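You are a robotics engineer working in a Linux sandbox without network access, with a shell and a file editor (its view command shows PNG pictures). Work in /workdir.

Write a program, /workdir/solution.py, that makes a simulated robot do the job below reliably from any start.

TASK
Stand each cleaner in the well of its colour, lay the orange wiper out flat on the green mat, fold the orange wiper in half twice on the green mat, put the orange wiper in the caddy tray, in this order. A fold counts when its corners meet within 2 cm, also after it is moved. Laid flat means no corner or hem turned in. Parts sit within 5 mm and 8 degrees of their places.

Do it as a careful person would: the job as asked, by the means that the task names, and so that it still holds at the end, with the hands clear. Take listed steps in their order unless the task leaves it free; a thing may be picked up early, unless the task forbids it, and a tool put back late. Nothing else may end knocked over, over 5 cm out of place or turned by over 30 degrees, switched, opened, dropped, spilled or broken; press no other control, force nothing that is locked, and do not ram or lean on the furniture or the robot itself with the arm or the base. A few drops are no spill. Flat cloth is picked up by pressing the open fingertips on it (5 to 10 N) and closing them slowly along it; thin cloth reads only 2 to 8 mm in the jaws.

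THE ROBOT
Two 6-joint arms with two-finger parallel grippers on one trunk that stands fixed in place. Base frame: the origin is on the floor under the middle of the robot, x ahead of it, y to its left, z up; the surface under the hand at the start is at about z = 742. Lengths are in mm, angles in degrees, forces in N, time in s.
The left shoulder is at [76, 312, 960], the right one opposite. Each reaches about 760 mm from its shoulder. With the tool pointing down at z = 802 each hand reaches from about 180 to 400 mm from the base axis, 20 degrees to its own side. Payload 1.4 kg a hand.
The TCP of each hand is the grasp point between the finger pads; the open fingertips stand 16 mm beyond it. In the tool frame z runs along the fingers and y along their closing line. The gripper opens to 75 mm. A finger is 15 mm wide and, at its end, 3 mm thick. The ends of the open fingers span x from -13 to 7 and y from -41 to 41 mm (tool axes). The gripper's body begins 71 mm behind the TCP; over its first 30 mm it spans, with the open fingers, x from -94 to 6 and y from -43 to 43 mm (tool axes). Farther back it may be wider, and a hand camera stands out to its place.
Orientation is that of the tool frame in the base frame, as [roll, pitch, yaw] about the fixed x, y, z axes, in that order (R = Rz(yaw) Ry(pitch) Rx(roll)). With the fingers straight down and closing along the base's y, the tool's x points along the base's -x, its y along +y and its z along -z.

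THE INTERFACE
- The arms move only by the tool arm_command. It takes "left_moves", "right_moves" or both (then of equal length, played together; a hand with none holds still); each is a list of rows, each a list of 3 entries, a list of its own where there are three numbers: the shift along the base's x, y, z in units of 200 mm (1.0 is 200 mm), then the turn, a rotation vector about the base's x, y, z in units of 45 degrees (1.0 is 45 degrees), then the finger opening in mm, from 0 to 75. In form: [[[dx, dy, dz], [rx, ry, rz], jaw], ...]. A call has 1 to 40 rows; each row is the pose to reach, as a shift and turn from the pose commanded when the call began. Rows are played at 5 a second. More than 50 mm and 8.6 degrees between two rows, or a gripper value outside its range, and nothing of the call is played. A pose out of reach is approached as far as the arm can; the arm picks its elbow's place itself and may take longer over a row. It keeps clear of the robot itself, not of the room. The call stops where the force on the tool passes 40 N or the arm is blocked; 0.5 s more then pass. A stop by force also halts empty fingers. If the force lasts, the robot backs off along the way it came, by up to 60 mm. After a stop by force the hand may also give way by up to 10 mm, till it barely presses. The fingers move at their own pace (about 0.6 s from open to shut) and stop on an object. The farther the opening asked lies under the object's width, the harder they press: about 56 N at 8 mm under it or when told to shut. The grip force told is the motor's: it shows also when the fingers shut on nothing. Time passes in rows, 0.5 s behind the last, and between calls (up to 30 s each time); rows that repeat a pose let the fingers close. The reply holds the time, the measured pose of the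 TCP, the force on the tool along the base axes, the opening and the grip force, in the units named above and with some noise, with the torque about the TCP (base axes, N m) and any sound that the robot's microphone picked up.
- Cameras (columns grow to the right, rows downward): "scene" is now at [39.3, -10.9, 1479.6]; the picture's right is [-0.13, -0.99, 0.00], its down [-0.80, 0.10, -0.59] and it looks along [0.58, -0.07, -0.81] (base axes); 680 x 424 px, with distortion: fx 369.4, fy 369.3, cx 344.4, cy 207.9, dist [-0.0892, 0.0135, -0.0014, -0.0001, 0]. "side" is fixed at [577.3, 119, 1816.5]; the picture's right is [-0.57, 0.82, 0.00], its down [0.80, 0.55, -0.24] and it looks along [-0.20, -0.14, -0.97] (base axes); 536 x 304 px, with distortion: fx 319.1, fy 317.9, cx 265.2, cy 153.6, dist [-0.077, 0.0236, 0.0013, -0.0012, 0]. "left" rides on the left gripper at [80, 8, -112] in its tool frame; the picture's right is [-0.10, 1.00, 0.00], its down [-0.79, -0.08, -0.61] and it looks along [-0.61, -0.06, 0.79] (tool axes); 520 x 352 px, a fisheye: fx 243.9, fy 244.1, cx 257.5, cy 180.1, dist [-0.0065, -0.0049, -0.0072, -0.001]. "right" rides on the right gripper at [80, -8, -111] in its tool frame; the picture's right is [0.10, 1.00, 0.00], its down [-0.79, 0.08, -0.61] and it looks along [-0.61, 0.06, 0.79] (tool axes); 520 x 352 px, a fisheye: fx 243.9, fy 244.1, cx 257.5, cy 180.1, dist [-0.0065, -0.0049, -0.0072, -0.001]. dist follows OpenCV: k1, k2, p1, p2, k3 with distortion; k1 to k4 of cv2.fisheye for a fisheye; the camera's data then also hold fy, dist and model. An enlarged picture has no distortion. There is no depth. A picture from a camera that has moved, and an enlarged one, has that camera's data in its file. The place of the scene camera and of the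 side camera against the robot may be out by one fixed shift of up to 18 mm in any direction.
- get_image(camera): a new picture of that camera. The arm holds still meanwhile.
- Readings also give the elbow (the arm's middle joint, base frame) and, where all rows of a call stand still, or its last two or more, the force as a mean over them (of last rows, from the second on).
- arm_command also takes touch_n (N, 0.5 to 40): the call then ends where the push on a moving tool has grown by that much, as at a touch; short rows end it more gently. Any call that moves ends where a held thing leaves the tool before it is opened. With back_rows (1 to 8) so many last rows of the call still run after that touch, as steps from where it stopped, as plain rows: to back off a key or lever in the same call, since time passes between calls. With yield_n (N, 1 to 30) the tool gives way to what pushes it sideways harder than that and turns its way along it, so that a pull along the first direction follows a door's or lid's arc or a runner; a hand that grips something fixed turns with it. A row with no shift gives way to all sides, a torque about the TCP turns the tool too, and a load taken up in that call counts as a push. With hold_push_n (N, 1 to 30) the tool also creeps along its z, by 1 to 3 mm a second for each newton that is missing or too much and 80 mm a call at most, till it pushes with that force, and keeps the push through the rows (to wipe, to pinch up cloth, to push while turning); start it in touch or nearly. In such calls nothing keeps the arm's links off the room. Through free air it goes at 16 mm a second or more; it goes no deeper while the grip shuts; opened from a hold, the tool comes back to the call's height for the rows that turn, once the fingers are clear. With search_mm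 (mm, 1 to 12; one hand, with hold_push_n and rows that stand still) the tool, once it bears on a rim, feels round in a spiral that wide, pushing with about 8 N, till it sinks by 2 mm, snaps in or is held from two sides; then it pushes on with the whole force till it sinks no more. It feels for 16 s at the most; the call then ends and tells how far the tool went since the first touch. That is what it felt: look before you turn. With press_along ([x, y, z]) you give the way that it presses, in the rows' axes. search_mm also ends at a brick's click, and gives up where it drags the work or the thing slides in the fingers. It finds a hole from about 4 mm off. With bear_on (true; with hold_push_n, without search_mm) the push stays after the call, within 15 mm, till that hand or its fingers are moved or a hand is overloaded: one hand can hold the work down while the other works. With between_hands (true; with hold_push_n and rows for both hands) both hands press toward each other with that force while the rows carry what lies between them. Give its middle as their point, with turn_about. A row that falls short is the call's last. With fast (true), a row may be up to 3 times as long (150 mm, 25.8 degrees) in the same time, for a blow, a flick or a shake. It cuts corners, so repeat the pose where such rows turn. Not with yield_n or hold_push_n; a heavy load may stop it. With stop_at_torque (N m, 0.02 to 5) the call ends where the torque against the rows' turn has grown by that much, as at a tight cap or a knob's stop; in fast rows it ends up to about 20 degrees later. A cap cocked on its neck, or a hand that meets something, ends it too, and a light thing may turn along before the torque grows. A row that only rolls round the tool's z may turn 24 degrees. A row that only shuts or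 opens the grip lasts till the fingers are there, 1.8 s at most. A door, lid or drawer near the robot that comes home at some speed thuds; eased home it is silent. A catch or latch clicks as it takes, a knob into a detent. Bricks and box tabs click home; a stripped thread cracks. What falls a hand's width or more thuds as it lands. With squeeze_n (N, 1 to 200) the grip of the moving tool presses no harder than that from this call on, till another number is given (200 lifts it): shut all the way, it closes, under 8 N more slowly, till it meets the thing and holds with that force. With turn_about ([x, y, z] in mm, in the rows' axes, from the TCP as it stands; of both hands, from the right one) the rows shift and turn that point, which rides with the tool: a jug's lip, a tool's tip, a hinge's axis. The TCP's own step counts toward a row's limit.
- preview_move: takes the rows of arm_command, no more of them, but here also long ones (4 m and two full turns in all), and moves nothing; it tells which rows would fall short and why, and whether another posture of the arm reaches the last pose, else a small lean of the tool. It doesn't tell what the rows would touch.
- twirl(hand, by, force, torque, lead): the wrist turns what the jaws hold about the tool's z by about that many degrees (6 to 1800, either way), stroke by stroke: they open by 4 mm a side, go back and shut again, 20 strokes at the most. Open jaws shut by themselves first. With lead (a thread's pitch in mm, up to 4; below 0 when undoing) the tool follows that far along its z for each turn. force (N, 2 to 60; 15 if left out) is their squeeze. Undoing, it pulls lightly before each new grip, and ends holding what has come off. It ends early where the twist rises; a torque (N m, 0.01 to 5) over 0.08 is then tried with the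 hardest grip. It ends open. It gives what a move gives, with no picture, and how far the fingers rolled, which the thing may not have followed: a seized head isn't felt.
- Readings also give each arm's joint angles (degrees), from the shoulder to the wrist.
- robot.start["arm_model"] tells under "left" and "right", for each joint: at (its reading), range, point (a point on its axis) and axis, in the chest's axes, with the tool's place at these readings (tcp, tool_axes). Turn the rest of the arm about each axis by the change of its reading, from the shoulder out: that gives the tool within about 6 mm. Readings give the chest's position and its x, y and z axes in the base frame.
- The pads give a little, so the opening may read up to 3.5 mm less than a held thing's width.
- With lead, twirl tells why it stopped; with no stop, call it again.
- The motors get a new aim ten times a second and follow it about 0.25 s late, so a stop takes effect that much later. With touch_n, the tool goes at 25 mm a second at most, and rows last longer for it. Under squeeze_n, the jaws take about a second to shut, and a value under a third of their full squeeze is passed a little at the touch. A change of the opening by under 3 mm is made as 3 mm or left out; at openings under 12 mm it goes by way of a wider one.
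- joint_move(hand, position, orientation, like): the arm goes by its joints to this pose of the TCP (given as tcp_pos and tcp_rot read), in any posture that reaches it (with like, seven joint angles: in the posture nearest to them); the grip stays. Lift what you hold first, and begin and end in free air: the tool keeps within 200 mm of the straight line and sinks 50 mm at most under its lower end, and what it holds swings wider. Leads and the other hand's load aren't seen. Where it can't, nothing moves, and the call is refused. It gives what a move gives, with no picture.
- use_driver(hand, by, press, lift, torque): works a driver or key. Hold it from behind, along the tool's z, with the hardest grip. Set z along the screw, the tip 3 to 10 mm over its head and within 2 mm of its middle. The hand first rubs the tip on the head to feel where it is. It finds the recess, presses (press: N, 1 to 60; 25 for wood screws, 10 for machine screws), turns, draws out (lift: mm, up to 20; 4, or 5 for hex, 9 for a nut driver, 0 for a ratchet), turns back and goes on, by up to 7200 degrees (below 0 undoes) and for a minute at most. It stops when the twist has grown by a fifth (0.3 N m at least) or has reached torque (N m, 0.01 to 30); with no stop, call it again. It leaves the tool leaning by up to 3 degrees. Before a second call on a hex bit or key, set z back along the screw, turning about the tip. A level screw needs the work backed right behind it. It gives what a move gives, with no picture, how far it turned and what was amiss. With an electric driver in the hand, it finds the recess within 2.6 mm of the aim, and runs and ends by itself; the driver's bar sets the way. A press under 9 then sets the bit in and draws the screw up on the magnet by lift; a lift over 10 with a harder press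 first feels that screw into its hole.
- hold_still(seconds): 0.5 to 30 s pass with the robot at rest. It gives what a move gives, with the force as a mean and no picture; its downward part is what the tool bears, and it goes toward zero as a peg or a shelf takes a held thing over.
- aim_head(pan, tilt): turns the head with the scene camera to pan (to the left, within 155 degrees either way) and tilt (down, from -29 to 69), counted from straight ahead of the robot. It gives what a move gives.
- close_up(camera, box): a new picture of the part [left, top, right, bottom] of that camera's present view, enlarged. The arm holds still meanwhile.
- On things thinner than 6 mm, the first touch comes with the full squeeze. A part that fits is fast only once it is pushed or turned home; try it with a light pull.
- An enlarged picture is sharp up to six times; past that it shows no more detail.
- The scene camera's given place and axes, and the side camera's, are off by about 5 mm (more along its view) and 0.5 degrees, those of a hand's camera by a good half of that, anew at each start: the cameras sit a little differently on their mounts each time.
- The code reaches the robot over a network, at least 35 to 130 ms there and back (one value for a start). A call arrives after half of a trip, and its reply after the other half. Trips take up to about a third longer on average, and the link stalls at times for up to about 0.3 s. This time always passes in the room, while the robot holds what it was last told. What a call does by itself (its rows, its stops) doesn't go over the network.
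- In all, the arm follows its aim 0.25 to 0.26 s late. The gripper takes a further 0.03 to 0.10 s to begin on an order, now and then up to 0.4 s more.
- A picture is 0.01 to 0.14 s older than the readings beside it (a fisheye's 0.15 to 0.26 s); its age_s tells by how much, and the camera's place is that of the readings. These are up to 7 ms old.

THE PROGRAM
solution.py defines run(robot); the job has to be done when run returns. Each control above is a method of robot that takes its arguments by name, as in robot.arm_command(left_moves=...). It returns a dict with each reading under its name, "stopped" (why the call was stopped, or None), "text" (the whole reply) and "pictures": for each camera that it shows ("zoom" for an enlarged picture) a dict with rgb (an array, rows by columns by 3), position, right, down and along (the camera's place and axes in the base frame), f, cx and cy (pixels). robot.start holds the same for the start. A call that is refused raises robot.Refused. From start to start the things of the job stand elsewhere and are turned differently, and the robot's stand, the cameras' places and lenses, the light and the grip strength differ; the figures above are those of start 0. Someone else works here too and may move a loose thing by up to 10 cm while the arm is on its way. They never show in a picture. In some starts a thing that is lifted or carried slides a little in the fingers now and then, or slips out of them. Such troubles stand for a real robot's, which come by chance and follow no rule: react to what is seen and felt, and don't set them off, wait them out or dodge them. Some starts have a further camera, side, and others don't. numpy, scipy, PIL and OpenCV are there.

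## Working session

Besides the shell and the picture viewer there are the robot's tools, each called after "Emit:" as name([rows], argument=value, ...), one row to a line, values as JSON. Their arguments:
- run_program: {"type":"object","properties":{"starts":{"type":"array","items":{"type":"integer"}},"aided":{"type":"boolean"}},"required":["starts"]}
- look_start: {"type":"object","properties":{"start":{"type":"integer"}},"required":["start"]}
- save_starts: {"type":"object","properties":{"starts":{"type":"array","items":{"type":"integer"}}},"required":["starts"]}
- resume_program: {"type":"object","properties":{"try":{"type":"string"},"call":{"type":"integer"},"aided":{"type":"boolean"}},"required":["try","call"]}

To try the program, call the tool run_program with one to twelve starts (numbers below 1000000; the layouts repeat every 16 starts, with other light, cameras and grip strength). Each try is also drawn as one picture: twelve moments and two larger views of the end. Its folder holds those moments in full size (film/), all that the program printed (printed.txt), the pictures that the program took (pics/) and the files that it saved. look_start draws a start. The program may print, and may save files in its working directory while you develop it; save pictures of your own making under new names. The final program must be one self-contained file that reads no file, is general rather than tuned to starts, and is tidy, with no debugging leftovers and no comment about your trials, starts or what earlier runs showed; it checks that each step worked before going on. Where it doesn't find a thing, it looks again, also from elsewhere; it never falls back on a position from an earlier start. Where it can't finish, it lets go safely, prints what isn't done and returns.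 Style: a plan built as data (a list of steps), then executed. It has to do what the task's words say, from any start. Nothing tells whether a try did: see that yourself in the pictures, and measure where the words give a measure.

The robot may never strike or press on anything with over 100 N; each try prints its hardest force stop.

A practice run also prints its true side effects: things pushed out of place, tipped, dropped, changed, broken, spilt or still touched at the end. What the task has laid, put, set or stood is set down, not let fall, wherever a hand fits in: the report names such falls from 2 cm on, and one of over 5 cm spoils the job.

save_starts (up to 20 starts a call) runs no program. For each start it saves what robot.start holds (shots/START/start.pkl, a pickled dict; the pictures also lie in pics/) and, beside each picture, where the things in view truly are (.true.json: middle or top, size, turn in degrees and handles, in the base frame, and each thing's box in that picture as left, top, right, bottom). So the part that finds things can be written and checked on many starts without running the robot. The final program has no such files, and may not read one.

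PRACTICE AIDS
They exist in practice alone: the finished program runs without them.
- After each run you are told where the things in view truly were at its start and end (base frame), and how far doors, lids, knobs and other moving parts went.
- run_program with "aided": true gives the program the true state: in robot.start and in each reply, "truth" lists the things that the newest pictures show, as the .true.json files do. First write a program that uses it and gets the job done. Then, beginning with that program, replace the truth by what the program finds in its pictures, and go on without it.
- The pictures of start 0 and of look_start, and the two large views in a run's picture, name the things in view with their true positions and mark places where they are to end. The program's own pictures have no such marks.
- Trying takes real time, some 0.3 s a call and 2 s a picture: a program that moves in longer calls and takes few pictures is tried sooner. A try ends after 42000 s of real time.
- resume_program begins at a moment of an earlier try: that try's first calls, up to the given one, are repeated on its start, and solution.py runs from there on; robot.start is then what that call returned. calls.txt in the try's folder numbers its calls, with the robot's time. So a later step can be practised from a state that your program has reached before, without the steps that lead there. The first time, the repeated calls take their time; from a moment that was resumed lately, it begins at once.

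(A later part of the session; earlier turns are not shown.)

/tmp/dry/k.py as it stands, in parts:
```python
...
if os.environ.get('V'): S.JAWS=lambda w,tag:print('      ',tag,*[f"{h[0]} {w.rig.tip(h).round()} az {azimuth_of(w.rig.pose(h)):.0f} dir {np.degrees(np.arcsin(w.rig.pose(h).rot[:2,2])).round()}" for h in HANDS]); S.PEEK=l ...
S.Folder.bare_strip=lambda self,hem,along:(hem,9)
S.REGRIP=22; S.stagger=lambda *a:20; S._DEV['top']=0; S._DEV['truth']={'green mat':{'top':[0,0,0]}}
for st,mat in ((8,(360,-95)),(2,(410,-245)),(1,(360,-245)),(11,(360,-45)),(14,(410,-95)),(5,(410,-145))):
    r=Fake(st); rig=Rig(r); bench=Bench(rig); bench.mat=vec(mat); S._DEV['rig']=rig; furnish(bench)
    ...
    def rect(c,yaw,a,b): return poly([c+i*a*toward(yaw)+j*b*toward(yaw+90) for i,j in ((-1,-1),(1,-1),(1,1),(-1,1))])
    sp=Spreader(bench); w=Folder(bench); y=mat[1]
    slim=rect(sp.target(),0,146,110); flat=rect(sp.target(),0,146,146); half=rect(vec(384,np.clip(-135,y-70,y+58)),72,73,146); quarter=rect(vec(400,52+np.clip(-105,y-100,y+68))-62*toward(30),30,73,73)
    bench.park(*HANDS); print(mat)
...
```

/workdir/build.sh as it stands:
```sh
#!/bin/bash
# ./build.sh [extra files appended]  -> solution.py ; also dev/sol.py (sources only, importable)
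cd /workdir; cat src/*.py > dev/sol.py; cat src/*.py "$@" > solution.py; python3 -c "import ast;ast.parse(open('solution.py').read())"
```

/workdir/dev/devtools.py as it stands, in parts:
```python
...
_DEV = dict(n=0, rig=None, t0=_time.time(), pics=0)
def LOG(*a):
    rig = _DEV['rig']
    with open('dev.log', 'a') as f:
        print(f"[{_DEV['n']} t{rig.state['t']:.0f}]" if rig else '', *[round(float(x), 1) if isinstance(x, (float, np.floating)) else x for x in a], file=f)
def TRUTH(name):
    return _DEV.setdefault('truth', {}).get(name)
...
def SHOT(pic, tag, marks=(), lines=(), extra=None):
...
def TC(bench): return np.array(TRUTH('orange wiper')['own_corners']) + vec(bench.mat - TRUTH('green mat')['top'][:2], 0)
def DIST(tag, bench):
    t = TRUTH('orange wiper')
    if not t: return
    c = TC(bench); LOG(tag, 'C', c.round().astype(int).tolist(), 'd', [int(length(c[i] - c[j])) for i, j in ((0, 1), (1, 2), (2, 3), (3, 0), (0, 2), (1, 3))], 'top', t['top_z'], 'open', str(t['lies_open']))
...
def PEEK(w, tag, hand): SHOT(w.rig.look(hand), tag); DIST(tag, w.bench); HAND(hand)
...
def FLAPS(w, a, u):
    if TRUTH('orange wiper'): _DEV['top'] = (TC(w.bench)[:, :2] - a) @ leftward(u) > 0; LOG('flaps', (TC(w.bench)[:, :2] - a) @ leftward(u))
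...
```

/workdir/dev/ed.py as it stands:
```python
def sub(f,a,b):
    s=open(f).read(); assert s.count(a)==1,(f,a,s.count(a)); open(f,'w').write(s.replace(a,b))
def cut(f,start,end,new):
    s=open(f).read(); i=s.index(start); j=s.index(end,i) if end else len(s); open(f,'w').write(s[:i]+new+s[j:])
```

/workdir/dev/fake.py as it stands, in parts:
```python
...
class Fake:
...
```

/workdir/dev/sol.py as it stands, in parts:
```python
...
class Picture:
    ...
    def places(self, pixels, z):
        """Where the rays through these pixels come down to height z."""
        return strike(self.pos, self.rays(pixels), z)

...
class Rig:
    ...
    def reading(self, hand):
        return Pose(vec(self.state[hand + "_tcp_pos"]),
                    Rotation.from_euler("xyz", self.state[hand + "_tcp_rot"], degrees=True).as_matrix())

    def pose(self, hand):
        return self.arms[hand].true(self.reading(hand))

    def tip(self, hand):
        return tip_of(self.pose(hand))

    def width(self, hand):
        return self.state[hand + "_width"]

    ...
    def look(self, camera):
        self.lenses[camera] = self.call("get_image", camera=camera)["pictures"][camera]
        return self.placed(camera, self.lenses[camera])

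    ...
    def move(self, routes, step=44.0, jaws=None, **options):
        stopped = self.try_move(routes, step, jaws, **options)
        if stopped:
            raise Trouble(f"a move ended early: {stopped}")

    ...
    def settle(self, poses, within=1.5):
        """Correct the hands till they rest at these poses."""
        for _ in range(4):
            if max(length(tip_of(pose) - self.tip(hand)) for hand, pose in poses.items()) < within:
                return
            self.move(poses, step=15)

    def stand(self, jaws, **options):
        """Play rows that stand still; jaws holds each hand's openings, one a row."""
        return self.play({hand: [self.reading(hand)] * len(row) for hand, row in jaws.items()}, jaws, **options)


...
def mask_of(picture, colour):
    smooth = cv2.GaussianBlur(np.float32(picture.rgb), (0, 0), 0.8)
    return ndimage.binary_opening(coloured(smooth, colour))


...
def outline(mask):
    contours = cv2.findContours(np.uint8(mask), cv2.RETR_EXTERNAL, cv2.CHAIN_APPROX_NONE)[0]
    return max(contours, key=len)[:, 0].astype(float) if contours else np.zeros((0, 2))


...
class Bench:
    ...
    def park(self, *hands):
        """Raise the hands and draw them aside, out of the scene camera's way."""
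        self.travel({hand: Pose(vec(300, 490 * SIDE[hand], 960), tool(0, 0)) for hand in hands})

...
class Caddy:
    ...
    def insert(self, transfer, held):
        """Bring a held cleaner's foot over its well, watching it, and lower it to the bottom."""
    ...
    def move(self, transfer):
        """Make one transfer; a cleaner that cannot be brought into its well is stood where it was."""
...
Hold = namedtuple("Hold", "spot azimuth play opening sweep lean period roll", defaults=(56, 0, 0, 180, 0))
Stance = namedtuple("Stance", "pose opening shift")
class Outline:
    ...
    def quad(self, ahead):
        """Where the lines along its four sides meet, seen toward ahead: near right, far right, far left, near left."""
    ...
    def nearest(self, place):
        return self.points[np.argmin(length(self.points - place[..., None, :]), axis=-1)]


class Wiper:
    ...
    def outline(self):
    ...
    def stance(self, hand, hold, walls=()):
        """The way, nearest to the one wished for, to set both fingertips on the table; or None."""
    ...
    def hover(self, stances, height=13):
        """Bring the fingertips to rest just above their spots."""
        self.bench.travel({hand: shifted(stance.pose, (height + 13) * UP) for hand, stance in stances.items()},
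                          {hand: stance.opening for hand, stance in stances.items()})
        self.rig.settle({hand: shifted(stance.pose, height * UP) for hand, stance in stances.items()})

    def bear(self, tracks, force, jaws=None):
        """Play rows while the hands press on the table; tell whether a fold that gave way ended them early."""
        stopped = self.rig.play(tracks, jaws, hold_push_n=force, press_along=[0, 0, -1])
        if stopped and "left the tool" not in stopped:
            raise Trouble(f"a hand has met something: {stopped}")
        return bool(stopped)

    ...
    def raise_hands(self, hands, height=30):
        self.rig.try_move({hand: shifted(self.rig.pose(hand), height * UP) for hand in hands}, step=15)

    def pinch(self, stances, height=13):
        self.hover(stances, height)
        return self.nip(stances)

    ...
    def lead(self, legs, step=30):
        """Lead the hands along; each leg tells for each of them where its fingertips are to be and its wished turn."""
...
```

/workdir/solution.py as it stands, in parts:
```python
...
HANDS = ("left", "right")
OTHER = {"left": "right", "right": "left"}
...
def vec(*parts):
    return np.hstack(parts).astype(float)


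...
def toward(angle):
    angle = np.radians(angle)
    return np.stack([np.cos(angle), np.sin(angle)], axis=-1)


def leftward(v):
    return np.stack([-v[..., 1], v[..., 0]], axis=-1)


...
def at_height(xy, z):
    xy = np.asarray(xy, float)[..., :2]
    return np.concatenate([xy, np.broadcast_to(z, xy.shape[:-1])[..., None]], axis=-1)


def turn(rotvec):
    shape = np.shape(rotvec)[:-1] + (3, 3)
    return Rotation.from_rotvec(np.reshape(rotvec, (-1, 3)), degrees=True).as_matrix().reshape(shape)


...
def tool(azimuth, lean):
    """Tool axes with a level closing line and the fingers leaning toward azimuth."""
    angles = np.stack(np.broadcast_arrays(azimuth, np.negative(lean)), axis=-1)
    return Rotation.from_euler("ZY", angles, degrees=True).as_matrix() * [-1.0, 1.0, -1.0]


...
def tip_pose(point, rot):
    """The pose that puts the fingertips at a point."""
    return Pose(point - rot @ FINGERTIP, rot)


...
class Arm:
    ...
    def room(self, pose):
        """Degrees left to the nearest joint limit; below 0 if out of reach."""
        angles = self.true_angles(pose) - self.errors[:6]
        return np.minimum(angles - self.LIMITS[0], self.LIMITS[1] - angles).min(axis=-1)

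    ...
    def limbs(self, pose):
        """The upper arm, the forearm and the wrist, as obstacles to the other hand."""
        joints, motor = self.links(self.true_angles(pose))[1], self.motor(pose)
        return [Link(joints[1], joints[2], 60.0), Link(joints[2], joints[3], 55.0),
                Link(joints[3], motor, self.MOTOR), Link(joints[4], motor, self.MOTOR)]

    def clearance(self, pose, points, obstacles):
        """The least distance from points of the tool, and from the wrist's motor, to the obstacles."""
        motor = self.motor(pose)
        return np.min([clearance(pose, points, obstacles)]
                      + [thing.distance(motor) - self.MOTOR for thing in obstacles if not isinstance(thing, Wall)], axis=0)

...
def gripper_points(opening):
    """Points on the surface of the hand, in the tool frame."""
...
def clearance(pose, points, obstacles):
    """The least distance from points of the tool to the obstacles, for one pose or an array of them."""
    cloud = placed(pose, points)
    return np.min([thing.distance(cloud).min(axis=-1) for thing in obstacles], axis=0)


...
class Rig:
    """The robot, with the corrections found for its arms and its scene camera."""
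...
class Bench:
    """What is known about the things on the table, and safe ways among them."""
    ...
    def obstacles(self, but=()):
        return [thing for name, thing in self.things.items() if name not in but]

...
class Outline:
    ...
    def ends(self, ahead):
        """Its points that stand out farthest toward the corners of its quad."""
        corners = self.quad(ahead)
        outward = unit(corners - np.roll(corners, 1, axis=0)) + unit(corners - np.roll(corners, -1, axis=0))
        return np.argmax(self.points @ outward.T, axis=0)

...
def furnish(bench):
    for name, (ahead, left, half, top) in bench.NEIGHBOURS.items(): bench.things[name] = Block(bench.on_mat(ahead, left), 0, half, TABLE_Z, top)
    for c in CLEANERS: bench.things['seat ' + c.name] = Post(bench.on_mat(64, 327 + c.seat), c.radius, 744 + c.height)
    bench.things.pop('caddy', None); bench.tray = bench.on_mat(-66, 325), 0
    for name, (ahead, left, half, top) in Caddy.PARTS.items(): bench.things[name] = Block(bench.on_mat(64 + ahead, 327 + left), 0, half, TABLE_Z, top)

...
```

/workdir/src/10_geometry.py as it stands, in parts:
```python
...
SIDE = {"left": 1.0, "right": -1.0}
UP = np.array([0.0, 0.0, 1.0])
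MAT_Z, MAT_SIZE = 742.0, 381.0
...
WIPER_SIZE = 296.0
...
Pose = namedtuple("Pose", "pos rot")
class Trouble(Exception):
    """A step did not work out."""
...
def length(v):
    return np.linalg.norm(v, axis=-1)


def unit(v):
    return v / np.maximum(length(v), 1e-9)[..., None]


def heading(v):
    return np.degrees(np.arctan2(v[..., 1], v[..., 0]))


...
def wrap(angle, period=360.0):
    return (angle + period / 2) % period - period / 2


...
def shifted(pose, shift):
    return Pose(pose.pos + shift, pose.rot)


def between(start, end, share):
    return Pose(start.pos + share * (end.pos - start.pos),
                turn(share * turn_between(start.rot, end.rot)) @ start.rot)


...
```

```bash
cd /tmp/dry; cat > g2.py <<'EOF'
import sys; sys.path[:0]=['/workdir','/workdir/dev']
import solution as S, numpy as np
from fake import Fake
from solution import *
r=Fake(8); rig=Rig(r); bench=Bench(rig); G=gripper_points(4)
def margins(P):
    return [rig.arms['left'].room(P['left']),rig.arms['right'].room(P['right']),min(rig.arms[h].clearance(P[h],G,bench.obstacles()) for h in HANDS),min(rig.arms[h].clearance(P[h],G,rig.arms[OTHER[h]].limbs(P[OTHER[h]])) for h in HANDS)]
def path(c,F,ends,az,leans,tilts,run,drop):
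    way=toward(F); out=[]
    for back,height in ((1,drop+8),(.85,drop-12),(.6,drop-45),(.25,27),(0,17)):
        out.append(margins({h:tip_pose(at_height(vec(c)-back*run*way+ends[h]*leftward(way),742+height),turn(vec(np.interp(back,(.2,.75),tilts[h][::-1])*leftward(way),0))@tool(F+az[h],leans[h])) for h in HANDS}))
    out=np.array(out); return ' '.join(f'{v:4.0f}@{k}' for v,k in zip(out.min(0),out.argmin(0)))
D=lambda a,b:dict(left=a,right=b)
if __name__=='__main__':
  for mat,c,F,inset in (((360,-245),(367,-90),80,10),((360,-245),(367,-90),80,30),((360,-245),(370,-90),82,45),((360,-245),(425,-85),68,10),((410,-245),(395,-95),76,10),((410,-245),(395,-95),78,30),((360,-195),(390,-118),72,10),((360,-195),(390,-118),75,30),((360,-195),(415,-65),68,10),((410,-95),(407,-66),72,10),((360,-45),(407,-45),72,10)):
    bench.mat=vec(mat); furnish(bench); print(mat,c,F,inset)
    for leans,tilts in ((D(0,0),D((20,35),(20,35))),(D(0,0),D((20,35),(0,15))),(D(0,15),D((20,35),(0,20))),(D(-10,15),D((25,25),(0,20)))):
        print('     ',*leans.values(),*tilts.values(),path(c,F,D(148-inset,-138),D(-90,-90),leans,tilts,205,131))
EOF
python g2.py
```

```text
(360, -245) (367, -90) 80 10
      0 0 (20, 35) (20, 35)  -13@0  -13@4  -22@4  -59@0
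      0 0 (20, 35) (0, 15)  -13@0  -13@4  -22@4  -32@0
      0 15 (20, 35) (0, 20)  -13@0   19@4  -22@4   10@0
      -10 15 (25, 25) (0, 20)  -13@0   19@4    7@4    1@4
(360, -245) (367, -90) 80 30
      0 0 (20, 35) (20, 35)  -13@0  -13@4  -11@4  -45@0
      0 0 (20, 35) (0, 15)  -13@0  -13@4  -11@4  -18@0
      0 15 (20, 35) (0, 20)  -13@0   19@4  -11@4    4@0
      -10 15 (25, 25) (0, 20)  -13@0   19@4   12@4   -5@4
(360, -245) (370, -90) 82 45
      0 0 (20, 35) (20, 35)  -13@0  -13@4   -5@3  -46@0
      0 0 (20, 35) (0, 15)  -13@0  -13@4   -5@3  -25@0
      0 15 (20, 35) (0, 20)  -13@0   16@4   -5@3   -3@0
      -10 15 (25, 25) (0, 20)  -13@0   16@4   19@4   -8@4
(360, -245) (425, -85) 68 10
      0 0 (20, 35) (20, 35)  -13@0  -16@4   -1@4  -40@0
      0 0 (20, 35) (0, 15)  -13@0  -13@3   -1@4   11@0
      0 15 (20, 35) (0, 20)  -13@0  -13@4   -1@4   21@4
      -10 15 (25, 25) (0, 20)  -13@0  -13@4   -1@4   -4@4
(410, -245) (395, -95) 76 10
      0 0 (20, 35) (20, 35)  -13@0  -14@4   -6@3  -63@0
      0 0 (20, 35) (0, 15)  -13@0  -13@3   -6@3  -24@0
      0 15 (20, 35) (0, 20)  -13@0  -13@4   -6@3    9@0
      -10 15 (25, 25) (0, 20)  -13@0  -13@4   22@4   -2@4
(410, -245) (395, -95) 78 30
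      0 0 (20, 35) (20, 35)  -13@0  -13@4    7@3  -62@0
      0 0 (20, 35) (0, 15)  -13@0  -13@3    7@3  -26@0
      0 15 (20, 35) (0, 20)  -13@0  -13@4    7@3    0@0
      -10 15 (25, 25) (0, 20)  -13@0  -13@4   27@4   -9@4
(360, -195) (390, -118) 72 10
      0 0 (20, 35) (20, 35)  -13@0  -14@4   -4@3  -48@0
      0 0 (20, 35) (0, 15)  -13@0  -13@4   -4@3  -17@0
      0 15 (20, 35) (0, 20)  -13@0   15@4   -4@3   14@0
      -10 15 (25, 25) (0, 20)  -13@0   15@4   20@0   -3@4
(360, -195) (390, -118) 75 30
      0 0 (20, 35) (20, 35)  -13@0  -13@4    5@3  -45@0
      0 0 (20, 35) (0, 15)  -13@0  -13@4    5@3  -16@0
      0 15 (20, 35) (0, 20)  -13@0   14@4    5@3    4@0
      -10 15 (25, 25) (0, 20)  -13@0   14@4   34@3   -9@4
(360, -195) (415, -65) 68 10
      0 0 (20, 35) (20, 35)   17@0  -16@4   12@4  -27@0
      0 0 (20, 35) (0, 15)   17@0  -13@3   12@4   23@0
      0 15 (20, 35) (0, 20)   17@0  -13@4   12@4   20@4
      -10 15 (25, 25) (0, 20)  -13@0  -13@4   23@4   -5@4
(410, -95) (407, -66) 72 10
      0 0 (20, 35) (20, 35)   10@0  -16@4    7@3  -44@0
      0 0 (20, 35) (0, 15)   10@0  -13@3    7@3    5@0
      0 15 (20, 35) (0, 20)   10@0  -13@4    7@3   21@0
      -10 15 (25, 25) (0, 20)  -13@0  -13@4   35@0   -2@4
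(360, -45) (407, -45) 72 10
      0 0 (20, 35) (20, 35)   25@0  -16@4    7@3  -37@0
      0 0 (20, 35) (0, 15)   25@0  -13@3    7@3   15@0
      0 15 (20, 35) (0, 20)   25@0  -13@4    7@3   22@4
      -10 15 (25, 25) (0, 20)   13@0  -13@4   35@0   -3@4
```

```bash
cd /tmp/dry; cat > g3.py <<'EOF'
from g2 import *
for mat,c,F in (((360,-245),(375,-90),84),((360,-245),(385,-90),90),((360,-245),(395,-90),97),((410,-245),(405,-90),82),((410,-245),(415,-90),88),((360,-195),(405,-115),80),((360,-45),(405,-45),80)):
    bench.mat=vec(mat); furnish(bench); way=toward(F); res=[]
    for inset,lL,tL,lR,tR,sk in itertools.product((10,30),(-10,0,10),(15,25,35),(20,30),(-5,5,15),(0,-15)):
        P={h:tip_pose(at_height(vec(c)+e*leftward(way),742+20),turn(vec(t*leftward(way),0))@tool(F-90+s,l)) for h,e,t,l,s in (('left',148-inset,tL,lL,sk),('right',-140,tR,lR,0))}
        m=margins(P); res.append((min(m[0]*2,m[1]*2,m[2],m[3]+6),inset,lL,tL,lR,tR,sk,np.round(m)))
    print(mat,c,F)
    for x in sorted(res,key=lambda x:-x[0])[:3]: print('   ',*x[1:])
    for x in sorted([x for x in res if x[1]==10 and x[6]==0],key=lambda x:-x[0])[:1]: print('  *',*x[1:])
EOF
python g3.py
```

```text
(360, -245) (375, -90) 84
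    10 -10 15 20 -5 0 [50. 56. 22. 17.]
    10 -10 15 20 15 0 [50. 34. 22. 16.]
    10 -10 15 20 5 0 [50. 46. 22. 16.]
  * 10 -10 15 20 -5 0 [50. 56. 22. 17.]
(360, -245) (385, -90) 90
    10 -10 15 20 -5 0 [51. 49. 22. 20.]
    10 -10 15 20 5 0 [51. 40. 22. 19.]
    30 -10 15 20 -5 -15 [43. 49. 26. 16.]
  * 10 -10 15 20 -5 0 [51. 49. 22. 20.]
(360, -245) (395, -90) 97
    10 -10 15 20 -5 0 [52. 42. 22. 23.]
    10 -10 15 20 5 0 [52. 35. 22. 16.]
    30 -10 15 20 -5 0 [49. 42. 27. 14.]
  * 10 -10 15 20 -5 0 [52. 42. 22. 23.]
(410, -245) (405, -90) 82
    10 -10 25 30 -5 0 [44. 59. 26. 20.]
    10 -10 15 20 -5 -15 [41. 45. 32. 20.]
    10 -10 15 20 5 -15 [41. 33. 32. 18.]
  * 10 -10 25 30 -5 0 [44. 59. 26. 20.]
(410, -245) (415, -90) 88
    10 -10 25 20 -5 -15 [47. 37. 28. 20.]
    10 -10 15 20 -5 -15 [41. 37. 34. 19.]
    10 -10 15 20 -5 0 [46. 37. 32. 17.]
  * 10 -10 15 20 -5 0 [46. 37. 32. 17.]
(360, -195) (405, -115) 80
    10 -10 35 30 -5 0 [35. 60. 29. 30.]
    30 -10 35 30 -5 0 [35. 60. 48. 23.]
    10 -10 35 30 5 0 [35. 51. 29. 22.]
  * 10 -10 35 30 -5 0 [35. 60. 29. 30.]
(360, -45) (405, -45) 80
    30 -10 35 30 -5 0 [34. 54. 48. 26.]
    10 -10 35 30 -5 0 [34. 54. 29. 30.]
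    10 -10 25 30 -5 0 [43. 54. 30. 22.]
  * 10 -10 35 30 -5 0 [34. 54. 29. 30.]
```

```bash
cd /tmp/dry; cat > g4.py <<'EOF'
from g2 import *
for mat,cs in (((360,-245),((430,-150),(430,-135))),((410,-245),((440,-145),)),((360,-195),((430,-100),)),((360,-45),((430,-60),(430,-20),(420,40)))):
  bench.mat=vec(mat); furnish(bench)
  for c in cs:
    for F in (15,30):
      print(mat,c,F)
      for leans,tilts in ((D(28,30),D((0,25),(0,25))),(D(28,30),D((-10,15),(15,25)))):
        print('     ',*leans.values(),*tilts.values(),path(c,F,D(64,-64),D(-90,90),leans,tilts,175,112))
print('fold1 start')
for mat,c,F in (((360,-245),(378,-255),93),((360,-245),(378,-275),78),((360,-245),(378,-290),70),((360,-195),(378,-225),93),((360,-195),(378,-250),78)):
    bench.mat=vec(mat); furnish(bench); way=toward(F); res=[]
    for lL,tL,lR,tR in itertools.product((-10,0,10),(15,25,35),(10,20),(-5,5,15)):
        P={h:tip_pose(at_height(vec(c)+e*leftward(way),742+135),turn(vec(t*leftward(way),0))@tool(F-90,l)) for h,e,t,l in (('left',138,tL,lL),('right',-140,tR,lR))}
        m=margins(P); res.append((min(m[0]*2,m[1]*2,m[2],m[3]+6),lL,tL,lR,tR,np.round(m)))
    print(mat,c,F)
    for x in sorted(res,key=lambda x:-x[0])[:3]: print('   ',*x[1:])
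EOF
python g4.py
```

```text
(360, -245) (430, -150) 15
      28 30 (0, 25) (0, 25)   21@4   -2@4  -11@4   71@0
      28 30 (-10, 15) (15, 25)   36@4   -2@4   -8@4   66@0
(360, -245) (430, -150) 30
      28 30 (0, 25) (0, 25)   39@4  -24@4    9@4   55@0
      28 30 (-10, 15) (15, 25)   37@0  -24@4   13@4   15@0
(360, -245) (430, -135) 15
      28 30 (0, 25) (0, 25)   27@4   -2@4  -10@4   71@0
      28 30 (-10, 15) (15, 25)   41@0   -2@4   -6@4   66@0
(360, -245) (430, -135) 30
      28 30 (0, 25) (0, 25)   38@4  -23@4   -1@4   58@0
      28 30 (-10, 15) (15, 25)   37@0  -23@4   -1@4   24@0
(410, -245) (440, -145) 15
      28 30 (0, 25) (0, 25)   16@4   -6@4    9@4   71@0
      28 30 (-10, 15) (15, 25)   34@4   -6@4   12@4   66@0
(410, -245) (440, -145) 30
      28 30 (0, 25) (0, 25)   38@4  -24@4   16@4   56@0
      28 30 (-10, 15) (15, 25)   38@0  -24@4   27@1   21@0
(360, -195) (430, -100) 15
      28 30 (0, 25) (0, 25)   33@4   -2@4  -11@4   71@0
      28 30 (-10, 15) (15, 25)   41@4   -2@4   -8@4   66@0
(360, -195) (430, -100) 30
      28 30 (0, 25) (0, 25)   37@4  -22@4    9@4   64@0
      28 30 (-10, 15) (15, 25)   39@0  -22@4   13@4   47@0
(360, -45) (430, -60) 15
      28 30 (0, 25) (0, 25)   33@4   -3@4   20@4   71@0
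      28 30 (-10, 15) (15, 25)   40@4   -3@4   26@4   67@0
(360, -45) (430, -60) 30
      28 30 (0, 25) (0, 25)   36@4  -21@4   32@1   69@0
      28 30 (-10, 15) (15, 25)   40@0  -21@4   27@1   64@0
(360, -45) (430, -20) 15
      28 30 (0, 25) (0, 25)   33@4  -13@4   -0@4   71@0
      28 30 (-10, 15) (15, 25)   40@4  -13@4    3@4   67@0
(360, -45) (430, -20) 30
      28 30 (0, 25) (0, 25)   35@4  -19@4   32@1   70@1
      28 30 (-10, 15) (15, 25)   43@0  -19@4   27@1   66@2
(360, -45) (420, 40) 15
      28 30 (0, 25) (0, 25)   33@4  -13@4   -1@4   62@0
      28 30 (-10, 15) (15, 25)   30@1  -13@4    6@4   68@0
(360, -45) (420, 40) 30
      28 30 (0, 25) (0, 25)   34@4  -16@4   17@4   70@0
      28 30 (-10, 15) (15, 25)   38@2  -17@3   23@4   66@1
fold1 start
(360, -245) (378, -255) 93
    -10 35 20 -5 [28. 43. 57. 22.]
    0 35 20 -5 [40. 43. 34. 22.]
    -10 35 10 -5 [28. 25. 57. 13.]
(360, -245) (378, -275) 78
    10 35 20 -5 [45. 45. 62. 49.]
    0 35 20 -5 [30. 45. 63. 43.]
    10 35 10 -5 [45. 27. 62. 40.]
(360, -245) (378, -290) 70
    10 35 20 -5 [39. 45. 68. 62.]
    10 35 10 -5 [39. 28. 68. 60.]
    10 35 20 5 [39. 41. 68. 46.]
(360, -195) (378, -225) 93
    10 35 20 -5 [44. 43. 38. 33.]
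    0 35 20 -5 [47. 43. 59. 28.]
    -10 35 20 -5 [42. 43. 60. 26.]
(360, -195) (378, -250) 78
    10 35 20 -5 [47. 45. 63. 57.]
    0 35 20 -5 [41. 45. 63. 49.]
    10 35 10 -5 [47. 27. 63. 53.]
```

```bash
cd /workdir; mkdir -p old/src_056; cp src/* old/src_056/; cat > src/80_fold.py <<'EOF'


# How a hand holds a crease: its azimuth from the way of the laying, its lean, and how far its wrist leads at first and at last.
Grip = namedtuple("Grip", "azimuth lean first_tilt last_tilt")


class Folder(Spreader):
    """Folding the flat wiper and putting it in the tray.

    For each fold the hands lift the wiper along the line of the fold, so that its halves hang side by side, and
    draw it down onto the mat."""

    FIRST, SECOND = 93.0, 20.0  # the headings from the open ends to the crease, after each fold

    def lay_double(self, crease, way, run, drop, grips):
        """Lift the ridge that the hands hold, and lay it at crease with its flaps trailing behind it."""
        rig = self.rig
        tips = {hand: rig.tip(hand) for hand in HANDS}
        middle, span = (tips["left"] + tips["right"])[:2] / 2, tips["left"] - tips["right"]
        start, swivel = crease - run * toward(way), wrap(way + 90 - heading(span))

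        def leg(place, height, turned=1.0, laid=0.0):
            ahead = way - (1 - turned) * swivel
            return {hand: Pose(at_height(place + SIDE[hand] * length(span) / 2 * toward(ahead + 90), MAT_Z + height),
                               turn(vec(turned * np.interp(laid, (0.25, 0.8), grip[2:]) * toward(ahead + 90), 0))
                               @ tool(ahead + grip.azimuth, grip.lean)) for hand, grip in grips.items()}

        self.lead([leg(middle, height, 0) for height in (70, 160)], 22)
        self.lead([leg(middle + share * (start - middle), 160, share) for share in (0.25, 0.5, 0.75, 1)] + [leg(start, drop + 8)], 24)
        JAWS(self, 'hang')  #dev
        if not self.holds():
            raise Trouble("the wiper has slipped out of the fingers")
        self.lead([leg(start + share * (crease - start), height, laid=share)
                   for share, height in ((0.17, drop - 12), (0.42, drop - 48), (0.75, 30), (1, 20))], 22)
        JAWS(self, 'laid')  #dev
        self.last_held = [rig.tip("left")[:2], crease]
        rig.stand(dict.fromkeys(HANDS, [15, 30]))
        self.lead([leg(crease + ahead * toward(way), height, laid=1) for ahead, height in ((22, 30), (30, 70))], 20)
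        self.bench.park(*HANDS)

    def overhang(self, hand, inward):
        """How much farther the wiper's edge runs to the left of a hand's fingertips than to the right, seen inward."""
        picture = self.rig.look(hand)
        points = picture.places(np.argwhere(mask_of(picture, "orange"))[:, ::-1], MAT_Z + 3) - self.rig.tip(hand)[:2]
        aside = points[(abs(points @ inward) < 45) & (length(points) < 190)] @ leftward(inward)
        if len(aside) < 200:
            raise Trouble(f"the {hand} hand's camera does not show the wiper")
        LOG('overhang', hand, np.sort(aside)[[4, -5]], np.sort(aside)[[4, -5]].sum(), 'true', CORNERS(self, hand, inward)); SHOT(picture, 'over')  #dev
        return np.sort(aside)[[4, -5]].sum()

    def take_middles(self, holds):
        """Pinch edges of the wiper in their middles; a pinch that proves lopsided is smoothed out and made again."""
        for _ in range(3):
            stances = self.stances({hand: hold for hand, (hold, _) in holds.items()})
            if not self.pinch(stances):
                raise Trouble("the fingers have missed the wiper")
            misses = {hand: self.overhang(hand, inward) for hand, (_, inward) in holds.items()}
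            if max(map(abs, misses.values())) < 17:
                return
            self.rig.move({hand: shifted(stance.pose, 8 * UP) for hand, stance in stances.items()}, 12)
            self.bear({hand: [self.rig.reading(hand)] * 10 for hand in holds}, 4,
                      dict.fromkeys(holds, vec(0, 0, 0, 0, np.linspace(8, 58, 6))))
            self.raise_hands(holds)
            holds = {hand: (hold._replace(spot=hold.spot + np.clip(misses[hand] / 3, -10, 10) * leftward(inward)), inward)
                     for hand, (hold, inward) in holds.items()}
        raise Trouble("the fingers do not find the middle of the wiper")

    def fold_once(self):
        corners, y = self.outline().quad(0), self.bench.mat[1]
        # It is mostly the far hem that is curled and so looks short.
        right, left = (near + (0.15 * length(far - near) + 0.35 * WIPER_SIZE) * unit(far - near)
                       for near, far in (corners[:2], corners[:1:-1]))
        along = unit(left - right)
        FLAPS(self, right, along)  #dev
        self.take_middles({"left": (Hold(left - 10 * along, heading(-along), 3, opening=52, period=360), -along),
                           "right": (Hold(right + 7 * along, heading(-along), 3, opening=52, lean=15, period=360), along)})
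        self.lay_double(vec(378, np.clip(-85, y, y + 132)), self.FIRST, 180, 131,
                        {"left": Grip(-90, -5, 30, 15), "right": Grip(-90, 20, 0, 12)})

    def fold_again(self):
        """Fingers that rub on the open hems take only the upper one. So the left hand draws the middle of the crease
        up and back, which makes both hems rise in one arch between the right hand's fingers."""
        rig, shape, y = self.rig, self.outline(), self.bench.mat[1]
        corners = shape.quad(self.FIRST)
        crease, along = shape.nearest(corners[1:3].mean(axis=0)), leftward(unit(corners[1] - corners[2]))
        FLAPS(self, crease, along)  #dev
        self.take_middles({"left": (Hold(crease - 5 * along, heading(-along), 3, opening=52, lean=20, period=360), -along)})
        taken = rig.pose("left")

        def astride(ahead, aside=0.0):
            return tip_pose(at_height(crease + ahead * along + aside * leftward(along), MAT_Z + 16), tool(heading(along), 40))

        self.hover({"right": Stance(astride(-134), 72, 0)}, 0)
        rig.move({"left": tip_pose(at_height(crease + 22 * along, MAT_Z + 45), taken.rot), "right": astride(-107)}, 8)
        rig.settle({"right": astride(-107, np.clip(self.overhang("right", along) / 2, -10, 10))}, 2.5)
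        rig.stand({"right": [50, 30, 12, 0, 0]})
        self.raise_hands(["right"], 25)
        LOG('w', rig.width('right')); self.overhang("right", along)  #dev
        if not self.holds():
            raise Trouble("the fingers have missed the hems")
        self.lay_double(vec(410, np.clip(-105, y - 60, y + 92)), self.SECOND, 175, 122,
                        {"left": Grip(-90, 28, 0, 12), "right": Grip(90, 30, 0, 10)})

    def stow(self):
        """Take the folded wiper by its crease and draw it over the rim into the tray."""
        rig, shape = self.rig, self.outline()
        corners = shape.quad(self.SECOND)
        crease, way = shape.nearest(corners[1:3].mean(axis=0)), leftward(unit(corners[1] - corners[2]))
        hold = Hold(crease - 8 * way, heading(way) - 90, 5, opening=48, sweep=-1, lean=10, period=360, roll=3)
        if not self.pinch(self.stances({"left": hold}), 17):
            raise Trouble("the fingers have missed the crease")
        PEEK(self, 'taken', 'left')  #dev
        (tray, yaw), rot = self.bench.tray, rig.pose("left").rot
        swivel, across = wrap(yaw + 90 - heading(way)), toward(yaw + 90)
        start = tray + min((shape.middle - tray) @ across + 110, -150) * across
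        legs = [(between(Pose(rig.tip("left")[:2], rot), Pose(start, turn(swivel * UP) @ rot), share), 28) for share in (0.5, 1)]
        legs += [(Pose(tray + left * across, legs[1][0].rot), height) for left, height in ((-125, 45), (-35, 48), (25, 30), (54, 16))]
        for (place, rot), height in legs:
            self.lead([{"left": Pose(at_height(place, MAT_Z + height), rot)}], 16)
            PEEK(self, 'tow', 'left')  #dev
        rig.stand({"left": [14, 26]})
        self.raise_hands(["left"], 50)
        self.bench.park("left")
EOF
cat >> dev/devtools.py <<'EOF'
def CORNERS(w, hand, u):
    if TRUTH('orange wiper'): return ((TC(w.bench) - at_height(w.rig.tip(hand), MAT_Z)) @ np.array([vec(u, 0), vec(leftward(u), 0), UP]).T).round().astype(int).tolist()
def JAWS(w, tag):
    if _DEV.get('jaws'): SHOT(w.rig.look('right'), 'j' + tag); DIST(tag, w.bench); LOG('   tips', [w.rig.tip(h) for h in HANDS], [w.rig.width(h) for h in HANDS])
EOF
./build.sh dev/devtools.py dev/setup.py dev/expQ.py; cd /tmp/dry; python - <<'EOF'
s=open('k.py').read()
s=s.replace("S.Folder.bare_strip=lambda self,hem,along:(hem,9)","S.Folder.overhang=lambda *a:0")
s=s.replace("half=rect(vec(384,np.clip(-135,y-70,y+58)),72,73,146); quarter=rect(vec(400,52+np.clip(-105,y-100,y+68))-62*toward(30),30,73,73)","half=rect(vec(380,np.clip(-85,y,y+132)-56),93,73,146); quarter=rect(vec(410,np.clip(-105,y-60,y+92))-54*toward(20),20,73,73)")
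s=s.replace("(14,(410,-95)),","(3,(360,-195)),")
open('k.py','w').write(s)
EOF
V=1 python k.py fold1 fold2 stow | grep -v "tow l"
```

```text
(360, -95)
       hang l [ 250. -272.  881.] az -3 dir [  2. -50.] r [ 525. -258.  881.] az -7 dir [5. 0.]
       laid l [241. -92. 762.] az 4 dir [ -9. -14.] r [515. -78. 762.] az 4 dir [7. 5.]
   fold1 33 s cpu 4 room/clear/gap/limb/tilt [  8  21  47   6 -50]     
       hang l [ 223. -104.  872.] az -70 dir [  9. -26.] r [ 268. -226.  872.] az 110 dir [-10.  28.]
       laid l [388. -44. 762.] az -70 dir [ -1. -30.] r [ 432. -166.  762.] az 110 dir [-18.  25.]
   fold2 37 s cpu 2 room/clear/gap/limb/tilt [ 10  26  30  53 -40]     
       taken l [ 397. -108.  791.] az -70 dir [  2. -15.] r [ 300. -490.  946.] az 0 dir [-0.  0.]
   stow 25 s cpu 1 room/clear/gap/limb/tilt [  9  13  99  99 -15]     
(410, -245)
       hang l [ 250. -300.  881.] az 4 dir [ -4. -51.] r [ 525. -286.  881.] az 4 dir [ 7. -6.]
       laid l [ 241. -120.  762.] az 16 dir [-11. -17.] r [ 515. -106.  762.] az -5 dir [ 6. -6.]
   fold1 34 s cpu 4 room/clear/gap/limb/tilt [  8  26  45   2 -55]    r[ 515 -105  761] l[ 250 -294  901]
       hang l [ 223. -152.  872.] az -70 dir [  9. -26.] r [ 268. -274.  872.] az 100 dir [-9. 29.]
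       laid l [388. -92. 762.] az -70 dir [ -1. -30.] r [ 432. -214.  762.] az 110 dir [-18.  25.]
   fold2 37 s cpu 2 room/clear/gap/limb/tilt [  9  21  26  51 -40]     
       taken l [ 397. -156.  791.] az -70 dir [  6. -24.] r [ 300. -490.  946.] az 0 dir [-0.  0.]
   stow 25 s cpu 1 room/clear/gap/limb/tilt [ 15  16  99  99 -25]     
(360, -245)
       hang l [ 250. -300.  881.] az 4 dir [ -4. -51.] r [ 525. -286.  881.] az 4 dir [ 7. -6.]
       laid l [ 241. -120.  762.] az 16 dir [-11. -17.] r [ 515. -106.  762.] az -5 dir [ 6. -6.]
   fold1 34 s cpu 4 room/clear/gap/limb/tilt [  8  21  45   2 -55]    r[ 515 -105  761] l[ 250 -294  901]
       hang l [ 223. -152.  872.] az -70 dir [  9. -26.] r [ 268. -274.  872.] az 100 dir [-9. 29.]
       laid l [388. -92. 762.] az -70 dir [ -1. -30.] r [ 432. -214.  762.] az 110 dir [-18.  25.]
   fold2 38 s cpu 3 room/clear/gap/limb/tilt [  9  15  19  40 -40]     
       taken l [ 397. -156.  791.] az -70 dir [  6. -24.] r [ 300. -490.  946.] az 0 dir [-0.  0.]
   stow 25 s cpu 2 room/clear/gap/limb/tilt [ 15  13  99  99 -25]     
(360, -45)
       hang l [ 250. -232.  881.] az 8 dir [ -8. -44.] r [ 525. -218.  881.] az 3 dir [5. 4.]
       laid l [241. -52. 762.] az 4 dir [ -9. -14.] r [515. -38. 762.] az 13 dir [ 4. 14.]
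   fold1 33 s cpu 3 room/clear/gap/limb/tilt [  9  21  45  -1 -45]    r[ 500 -239  901] 
       hang l [ 223. -104.  872.] az -70 dir [  9. -26.] r [ 268. -226.  872.] az 110 dir [-10.  28.]
       laid l [388. -44. 762.] az -70 dir [ -1. -30.] r [ 432. -166.  762.] az 110 dir [-18.  25.]
   fold2 37 s cpu 2 room/clear/gap/limb/tilt [ 10  29  30  55 -40]     
       taken l [ 397. -108.  791.] az -70 dir [  2. -15.] r [ 300. -490.  946.] az 0 dir [-0.  0.]
   stow 26 s cpu 1 room/clear/gap/limb/tilt [  9  13  99  99 -15]     
(360, -195)
       hang l [ 250. -272.  881.] az -3 dir [  2. -50.] r [ 525. -258.  881.] az -7 dir [5. 0.]
       laid l [241. -92. 762.] az 4 dir [ -9. -14.] r [515. -78. 762.] az 4 dir [7. 5.]
   fold1 32 s cpu 3 room/clear/gap/limb/tilt [  7  21  47   6 -50]     
       hang l [ 223. -104.  872.] az -70 dir [  9. -26.] r [ 268. -226.  872.] az 110 dir [-10.  28.]
       laid l [388. -44. 762.] az -70 dir [ -1. -30.] r [ 432. -166.  762.] az 110 dir [-18.  25.]
   fold2 37 s cpu 3 room/clear/gap/limb/tilt [ 10  16  30  53 -40]     
       taken l [ 397. -108.  791.] az -70 dir [  2. -15.] r [ 300. -490.  946.] az 0 dir [-0.  0.]
   stow 25 s cpu 1 room/clear/gap/limb/tilt [  9  13  99  99 -15]     
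(410, -145)
       hang l [ 250. -272.  881.] az -3 dir [  2. -50.] r [ 525. -258.  881.] az -7 dir [5. 0.]
       laid l [241. -92. 762.] az 4 dir [ -9. -14.] r [515. -78. 762.] az 4 dir [7. 5.]
   fold1 33 s cpu 3 room/clear/gap/limb/tilt [  8  21  47   6 -50]     
       hang l [ 223. -104.  872.] az -70 dir [  9. -26.] r [ 268. -226.  872.] az 110 dir [-10.  28.]
       laid l [388. -44. 762.] az -70 dir [ -1. -30.] r [ 432. -166.  762.] az 110 dir [-18.  25.]
   fold2 37 s cpu 2 room/clear/gap/limb/tilt [ 10  28  30  53 -40]     
       taken l [ 397. -108.  791.] az -70 dir [  2. -15.] r [ 300. -490.  946.] az 0 dir [-0.  0.]
   stow 25 s cpu 1 room/clear/gap/limb/tilt [  9  17  99  99 -15]     
```

```bash
cd /workdir; python - <<'EOF'
import sys; sys.path.insert(0,'dev')
from ed import *
f='src/80_fold.py'
sub(f,'''        self.lead([leg(middle + share * (start - middle), 160, share) for share in (0.25, 0.5, 0.75, 1)] + [leg(start, drop + 8)], 24)''',
'''        self.lead([leg(middle + share * (start - middle), 160, 0.85 * share) for share in (0.25, 0.5, 0.75, 1)]
                  + [leg(start, drop + 8, 0.85)], 24)''')
sub(f,"height, laid=share)","height, 0.85 + 0.15 * share, share)")
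sub(f,'''self.lay_double(vec(378, np.clip(-85, y, y + 132)), self.FIRST, 180, 131,
                        {"left": Grip(-90, -5, 30, 15), "right": Grip(-90, 20, 0, 12)})''','''self.lay_double(vec(378 + 0.4 * max(x - 365, 0), np.clip(-85, y, y + 140)), self.FIRST, 195, 131,
                        {"left": Grip(-90, -8, 35, 18), "right": Grip(-90, 24, -5, 5)})''')
sub(f,"corners, y = self.outline().quad(0), self.bench.mat[1]","corners, (x, y) = self.outline().quad(0), self.bench.mat")
EOF
./build.sh dev/devtools.py dev/setup.py dev/expQ.py; cd /tmp/dry; sed -i 's/^S.REGRIP=22;/_st=S.Wiper.stances\ndef st2(self,h):\n    r=_st(self,h)\n    if os.environ.get("V"): print("       stance",*[f"{k[0]} az {azimuth_of(s.pose)-h[k].azimuth:.0f} lean {np.degrees(np.arcsin(-s.pose.rot[2,0])):.0f}" for k,s in r.items()])\n    return r\nS.Wiper.stances=st2\nS.REGRIP=22;/; s/vec(380,np.clip(-85,y,y+132)-56)/vec(380+.4*max(mat[0]-365,0),np.clip(-85,y,y+140)-56)/' k.py; V=1 python k.py fold1 fold2| grep -v "tow l\|l \[ 223\|l \[388"
```

```text
(360, -95)
       stance r az 0 lean 5 l az 0 lean -0
       hang l [ 253. -254.  881.] az -16 dir [ -8. -35.] r [ 523. -306.  881.] az -14 dir [6. 9.]
       laid l [241. -92. 762.] az 4 dir [-10. -14.] r [515. -78. 762.] az 3 dir [6. 7.]
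   fold1 33 s cpu 4 room/clear/gap/limb/tilt [ 10  23  48   5 -36]     
       stance l az 0 lean 20
       hang l [ 226. -103.  872.] az -73 dir [  8. -27.] r [ 265. -226.  872.] az 107 dir [-9. 28.]
   fold2 37 s cpu 3 room/clear/gap/limb/tilt [ 10  26  30  53 -40]     
(410, -245)
       stance r az 0 lean 5 l az 0 lean 10
       hang l [ 271. -274.  881.] az -19 dir [ -5. -38.] r [ 541. -326.  881.] az -47 dir [10. -3.]
       laid l [ 259. -112.  762.] az 4 dir [-10. -14.] r [533. -98. 762.] az 3 dir [6. 7.]
   fold1 33 s cpu 4 room/clear/gap/limb/tilt [  9  25  48   5 -39]     
       stance l az -0 lean 20
       hang l [ 226. -151.  872.] az -73 dir [  8. -27.] r [ 265. -274.  872.] az 98 dir [-7. 32.]
   fold2 38 s cpu 3 room/clear/gap/limb/tilt [  9  21  29  52 -40]     
(360, -245)
       stance r az 0 lean 5 l az 10 lean 10
       hang l [ 253. -274.  881.] az -19 dir [ -5. -38.] r [ 523. -326.  881.] az -23 dir [6. 5.]
       laid l [ 241. -112.  762.] az 4 dir [-10. -14.] r [515. -98. 762.] az 3 dir [6. 7.]
   fold1 33 s cpu 4 room/clear/gap/limb/tilt [  9  21  48   6 -39]     
       stance l az 0 lean 5
       hang l [ 226. -151.  872.] az -73 dir [  8. -27.] r [ 265. -274.  872.] az 98 dir [-8. 31.]
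   fold2 38 s cpu 4 room/clear/gap/limb/tilt [  6  15  14  24 -40]     
(360, -45)
       stance l az 0 lean -0 r az 0 lean 5
       hang l [ 253. -214.  881.] az -11 dir [-13. -27.] r [ 523. -266.  881.] az -23 dir [6. 5.]
       laid l [241. -52. 762.] az 4 dir [-10. -14.] r [515. -38. 762.] az -9 dir [ 5. 13.]
   fold1 32 s cpu 3 room/clear/gap/limb/tilt [  9  23  46   2 -31]    r[515 -37 761] 
       stance l az 0 lean 20
       hang l [ 226. -103.  872.] az -73 dir [  8. -27.] r [ 265. -226.  872.] az 107 dir [-9. 28.]
   fold2 37 s cpu 3 room/clear/gap/limb/tilt [ 10  29  30  55 -40]     
(360, -195)
       stance l az 5 lean -0 r az 0 lean 5
       hang l [ 253. -254.  881.] az -16 dir [ -8. -35.] r [ 523. -306.  881.] az -14 dir [6. 9.]
       laid l [241. -92. 762.] az 4 dir [-10. -14.] r [515. -78. 762.] az 3 dir [6. 7.]
   fold1 33 s cpu 4 room/clear/gap/limb/tilt [  7  23  48   5 -36]     
       stance l az 0 lean 20
       hang l [ 226. -103.  872.] az -73 dir [  8. -27.] r [ 265. -226.  872.] az 107 dir [-9. 28.]
   fold2 37 s cpu 3 room/clear/gap/limb/tilt [ 10  16  30  53 -40]     
(410, -145)
       stance l az 0 lean -0 r az 0 lean 5
       hang l [ 271. -254.  881.] az -16 dir [ -8. -35.] r [ 541. -306.  881.] az -47 dir [10. -3.]
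       laid l [259. -92. 762.] az 4 dir [-10. -14.] r [533. -78. 762.] az -9 dir [ 5. 13.]
   fold1 33 s cpu 4 room/clear/gap/limb/tilt [  8  25  46   4 -36]     
       stance l az 0 lean 20
       hang l [ 226. -103.  872.] az -73 dir [  8. -27.] r [ 265. -226.  872.] az 107 dir [-9. 28.]
   fold2 37 s cpu 3 room/clear/gap/limb/tilt [ 10  31  30  53 -40]     
```

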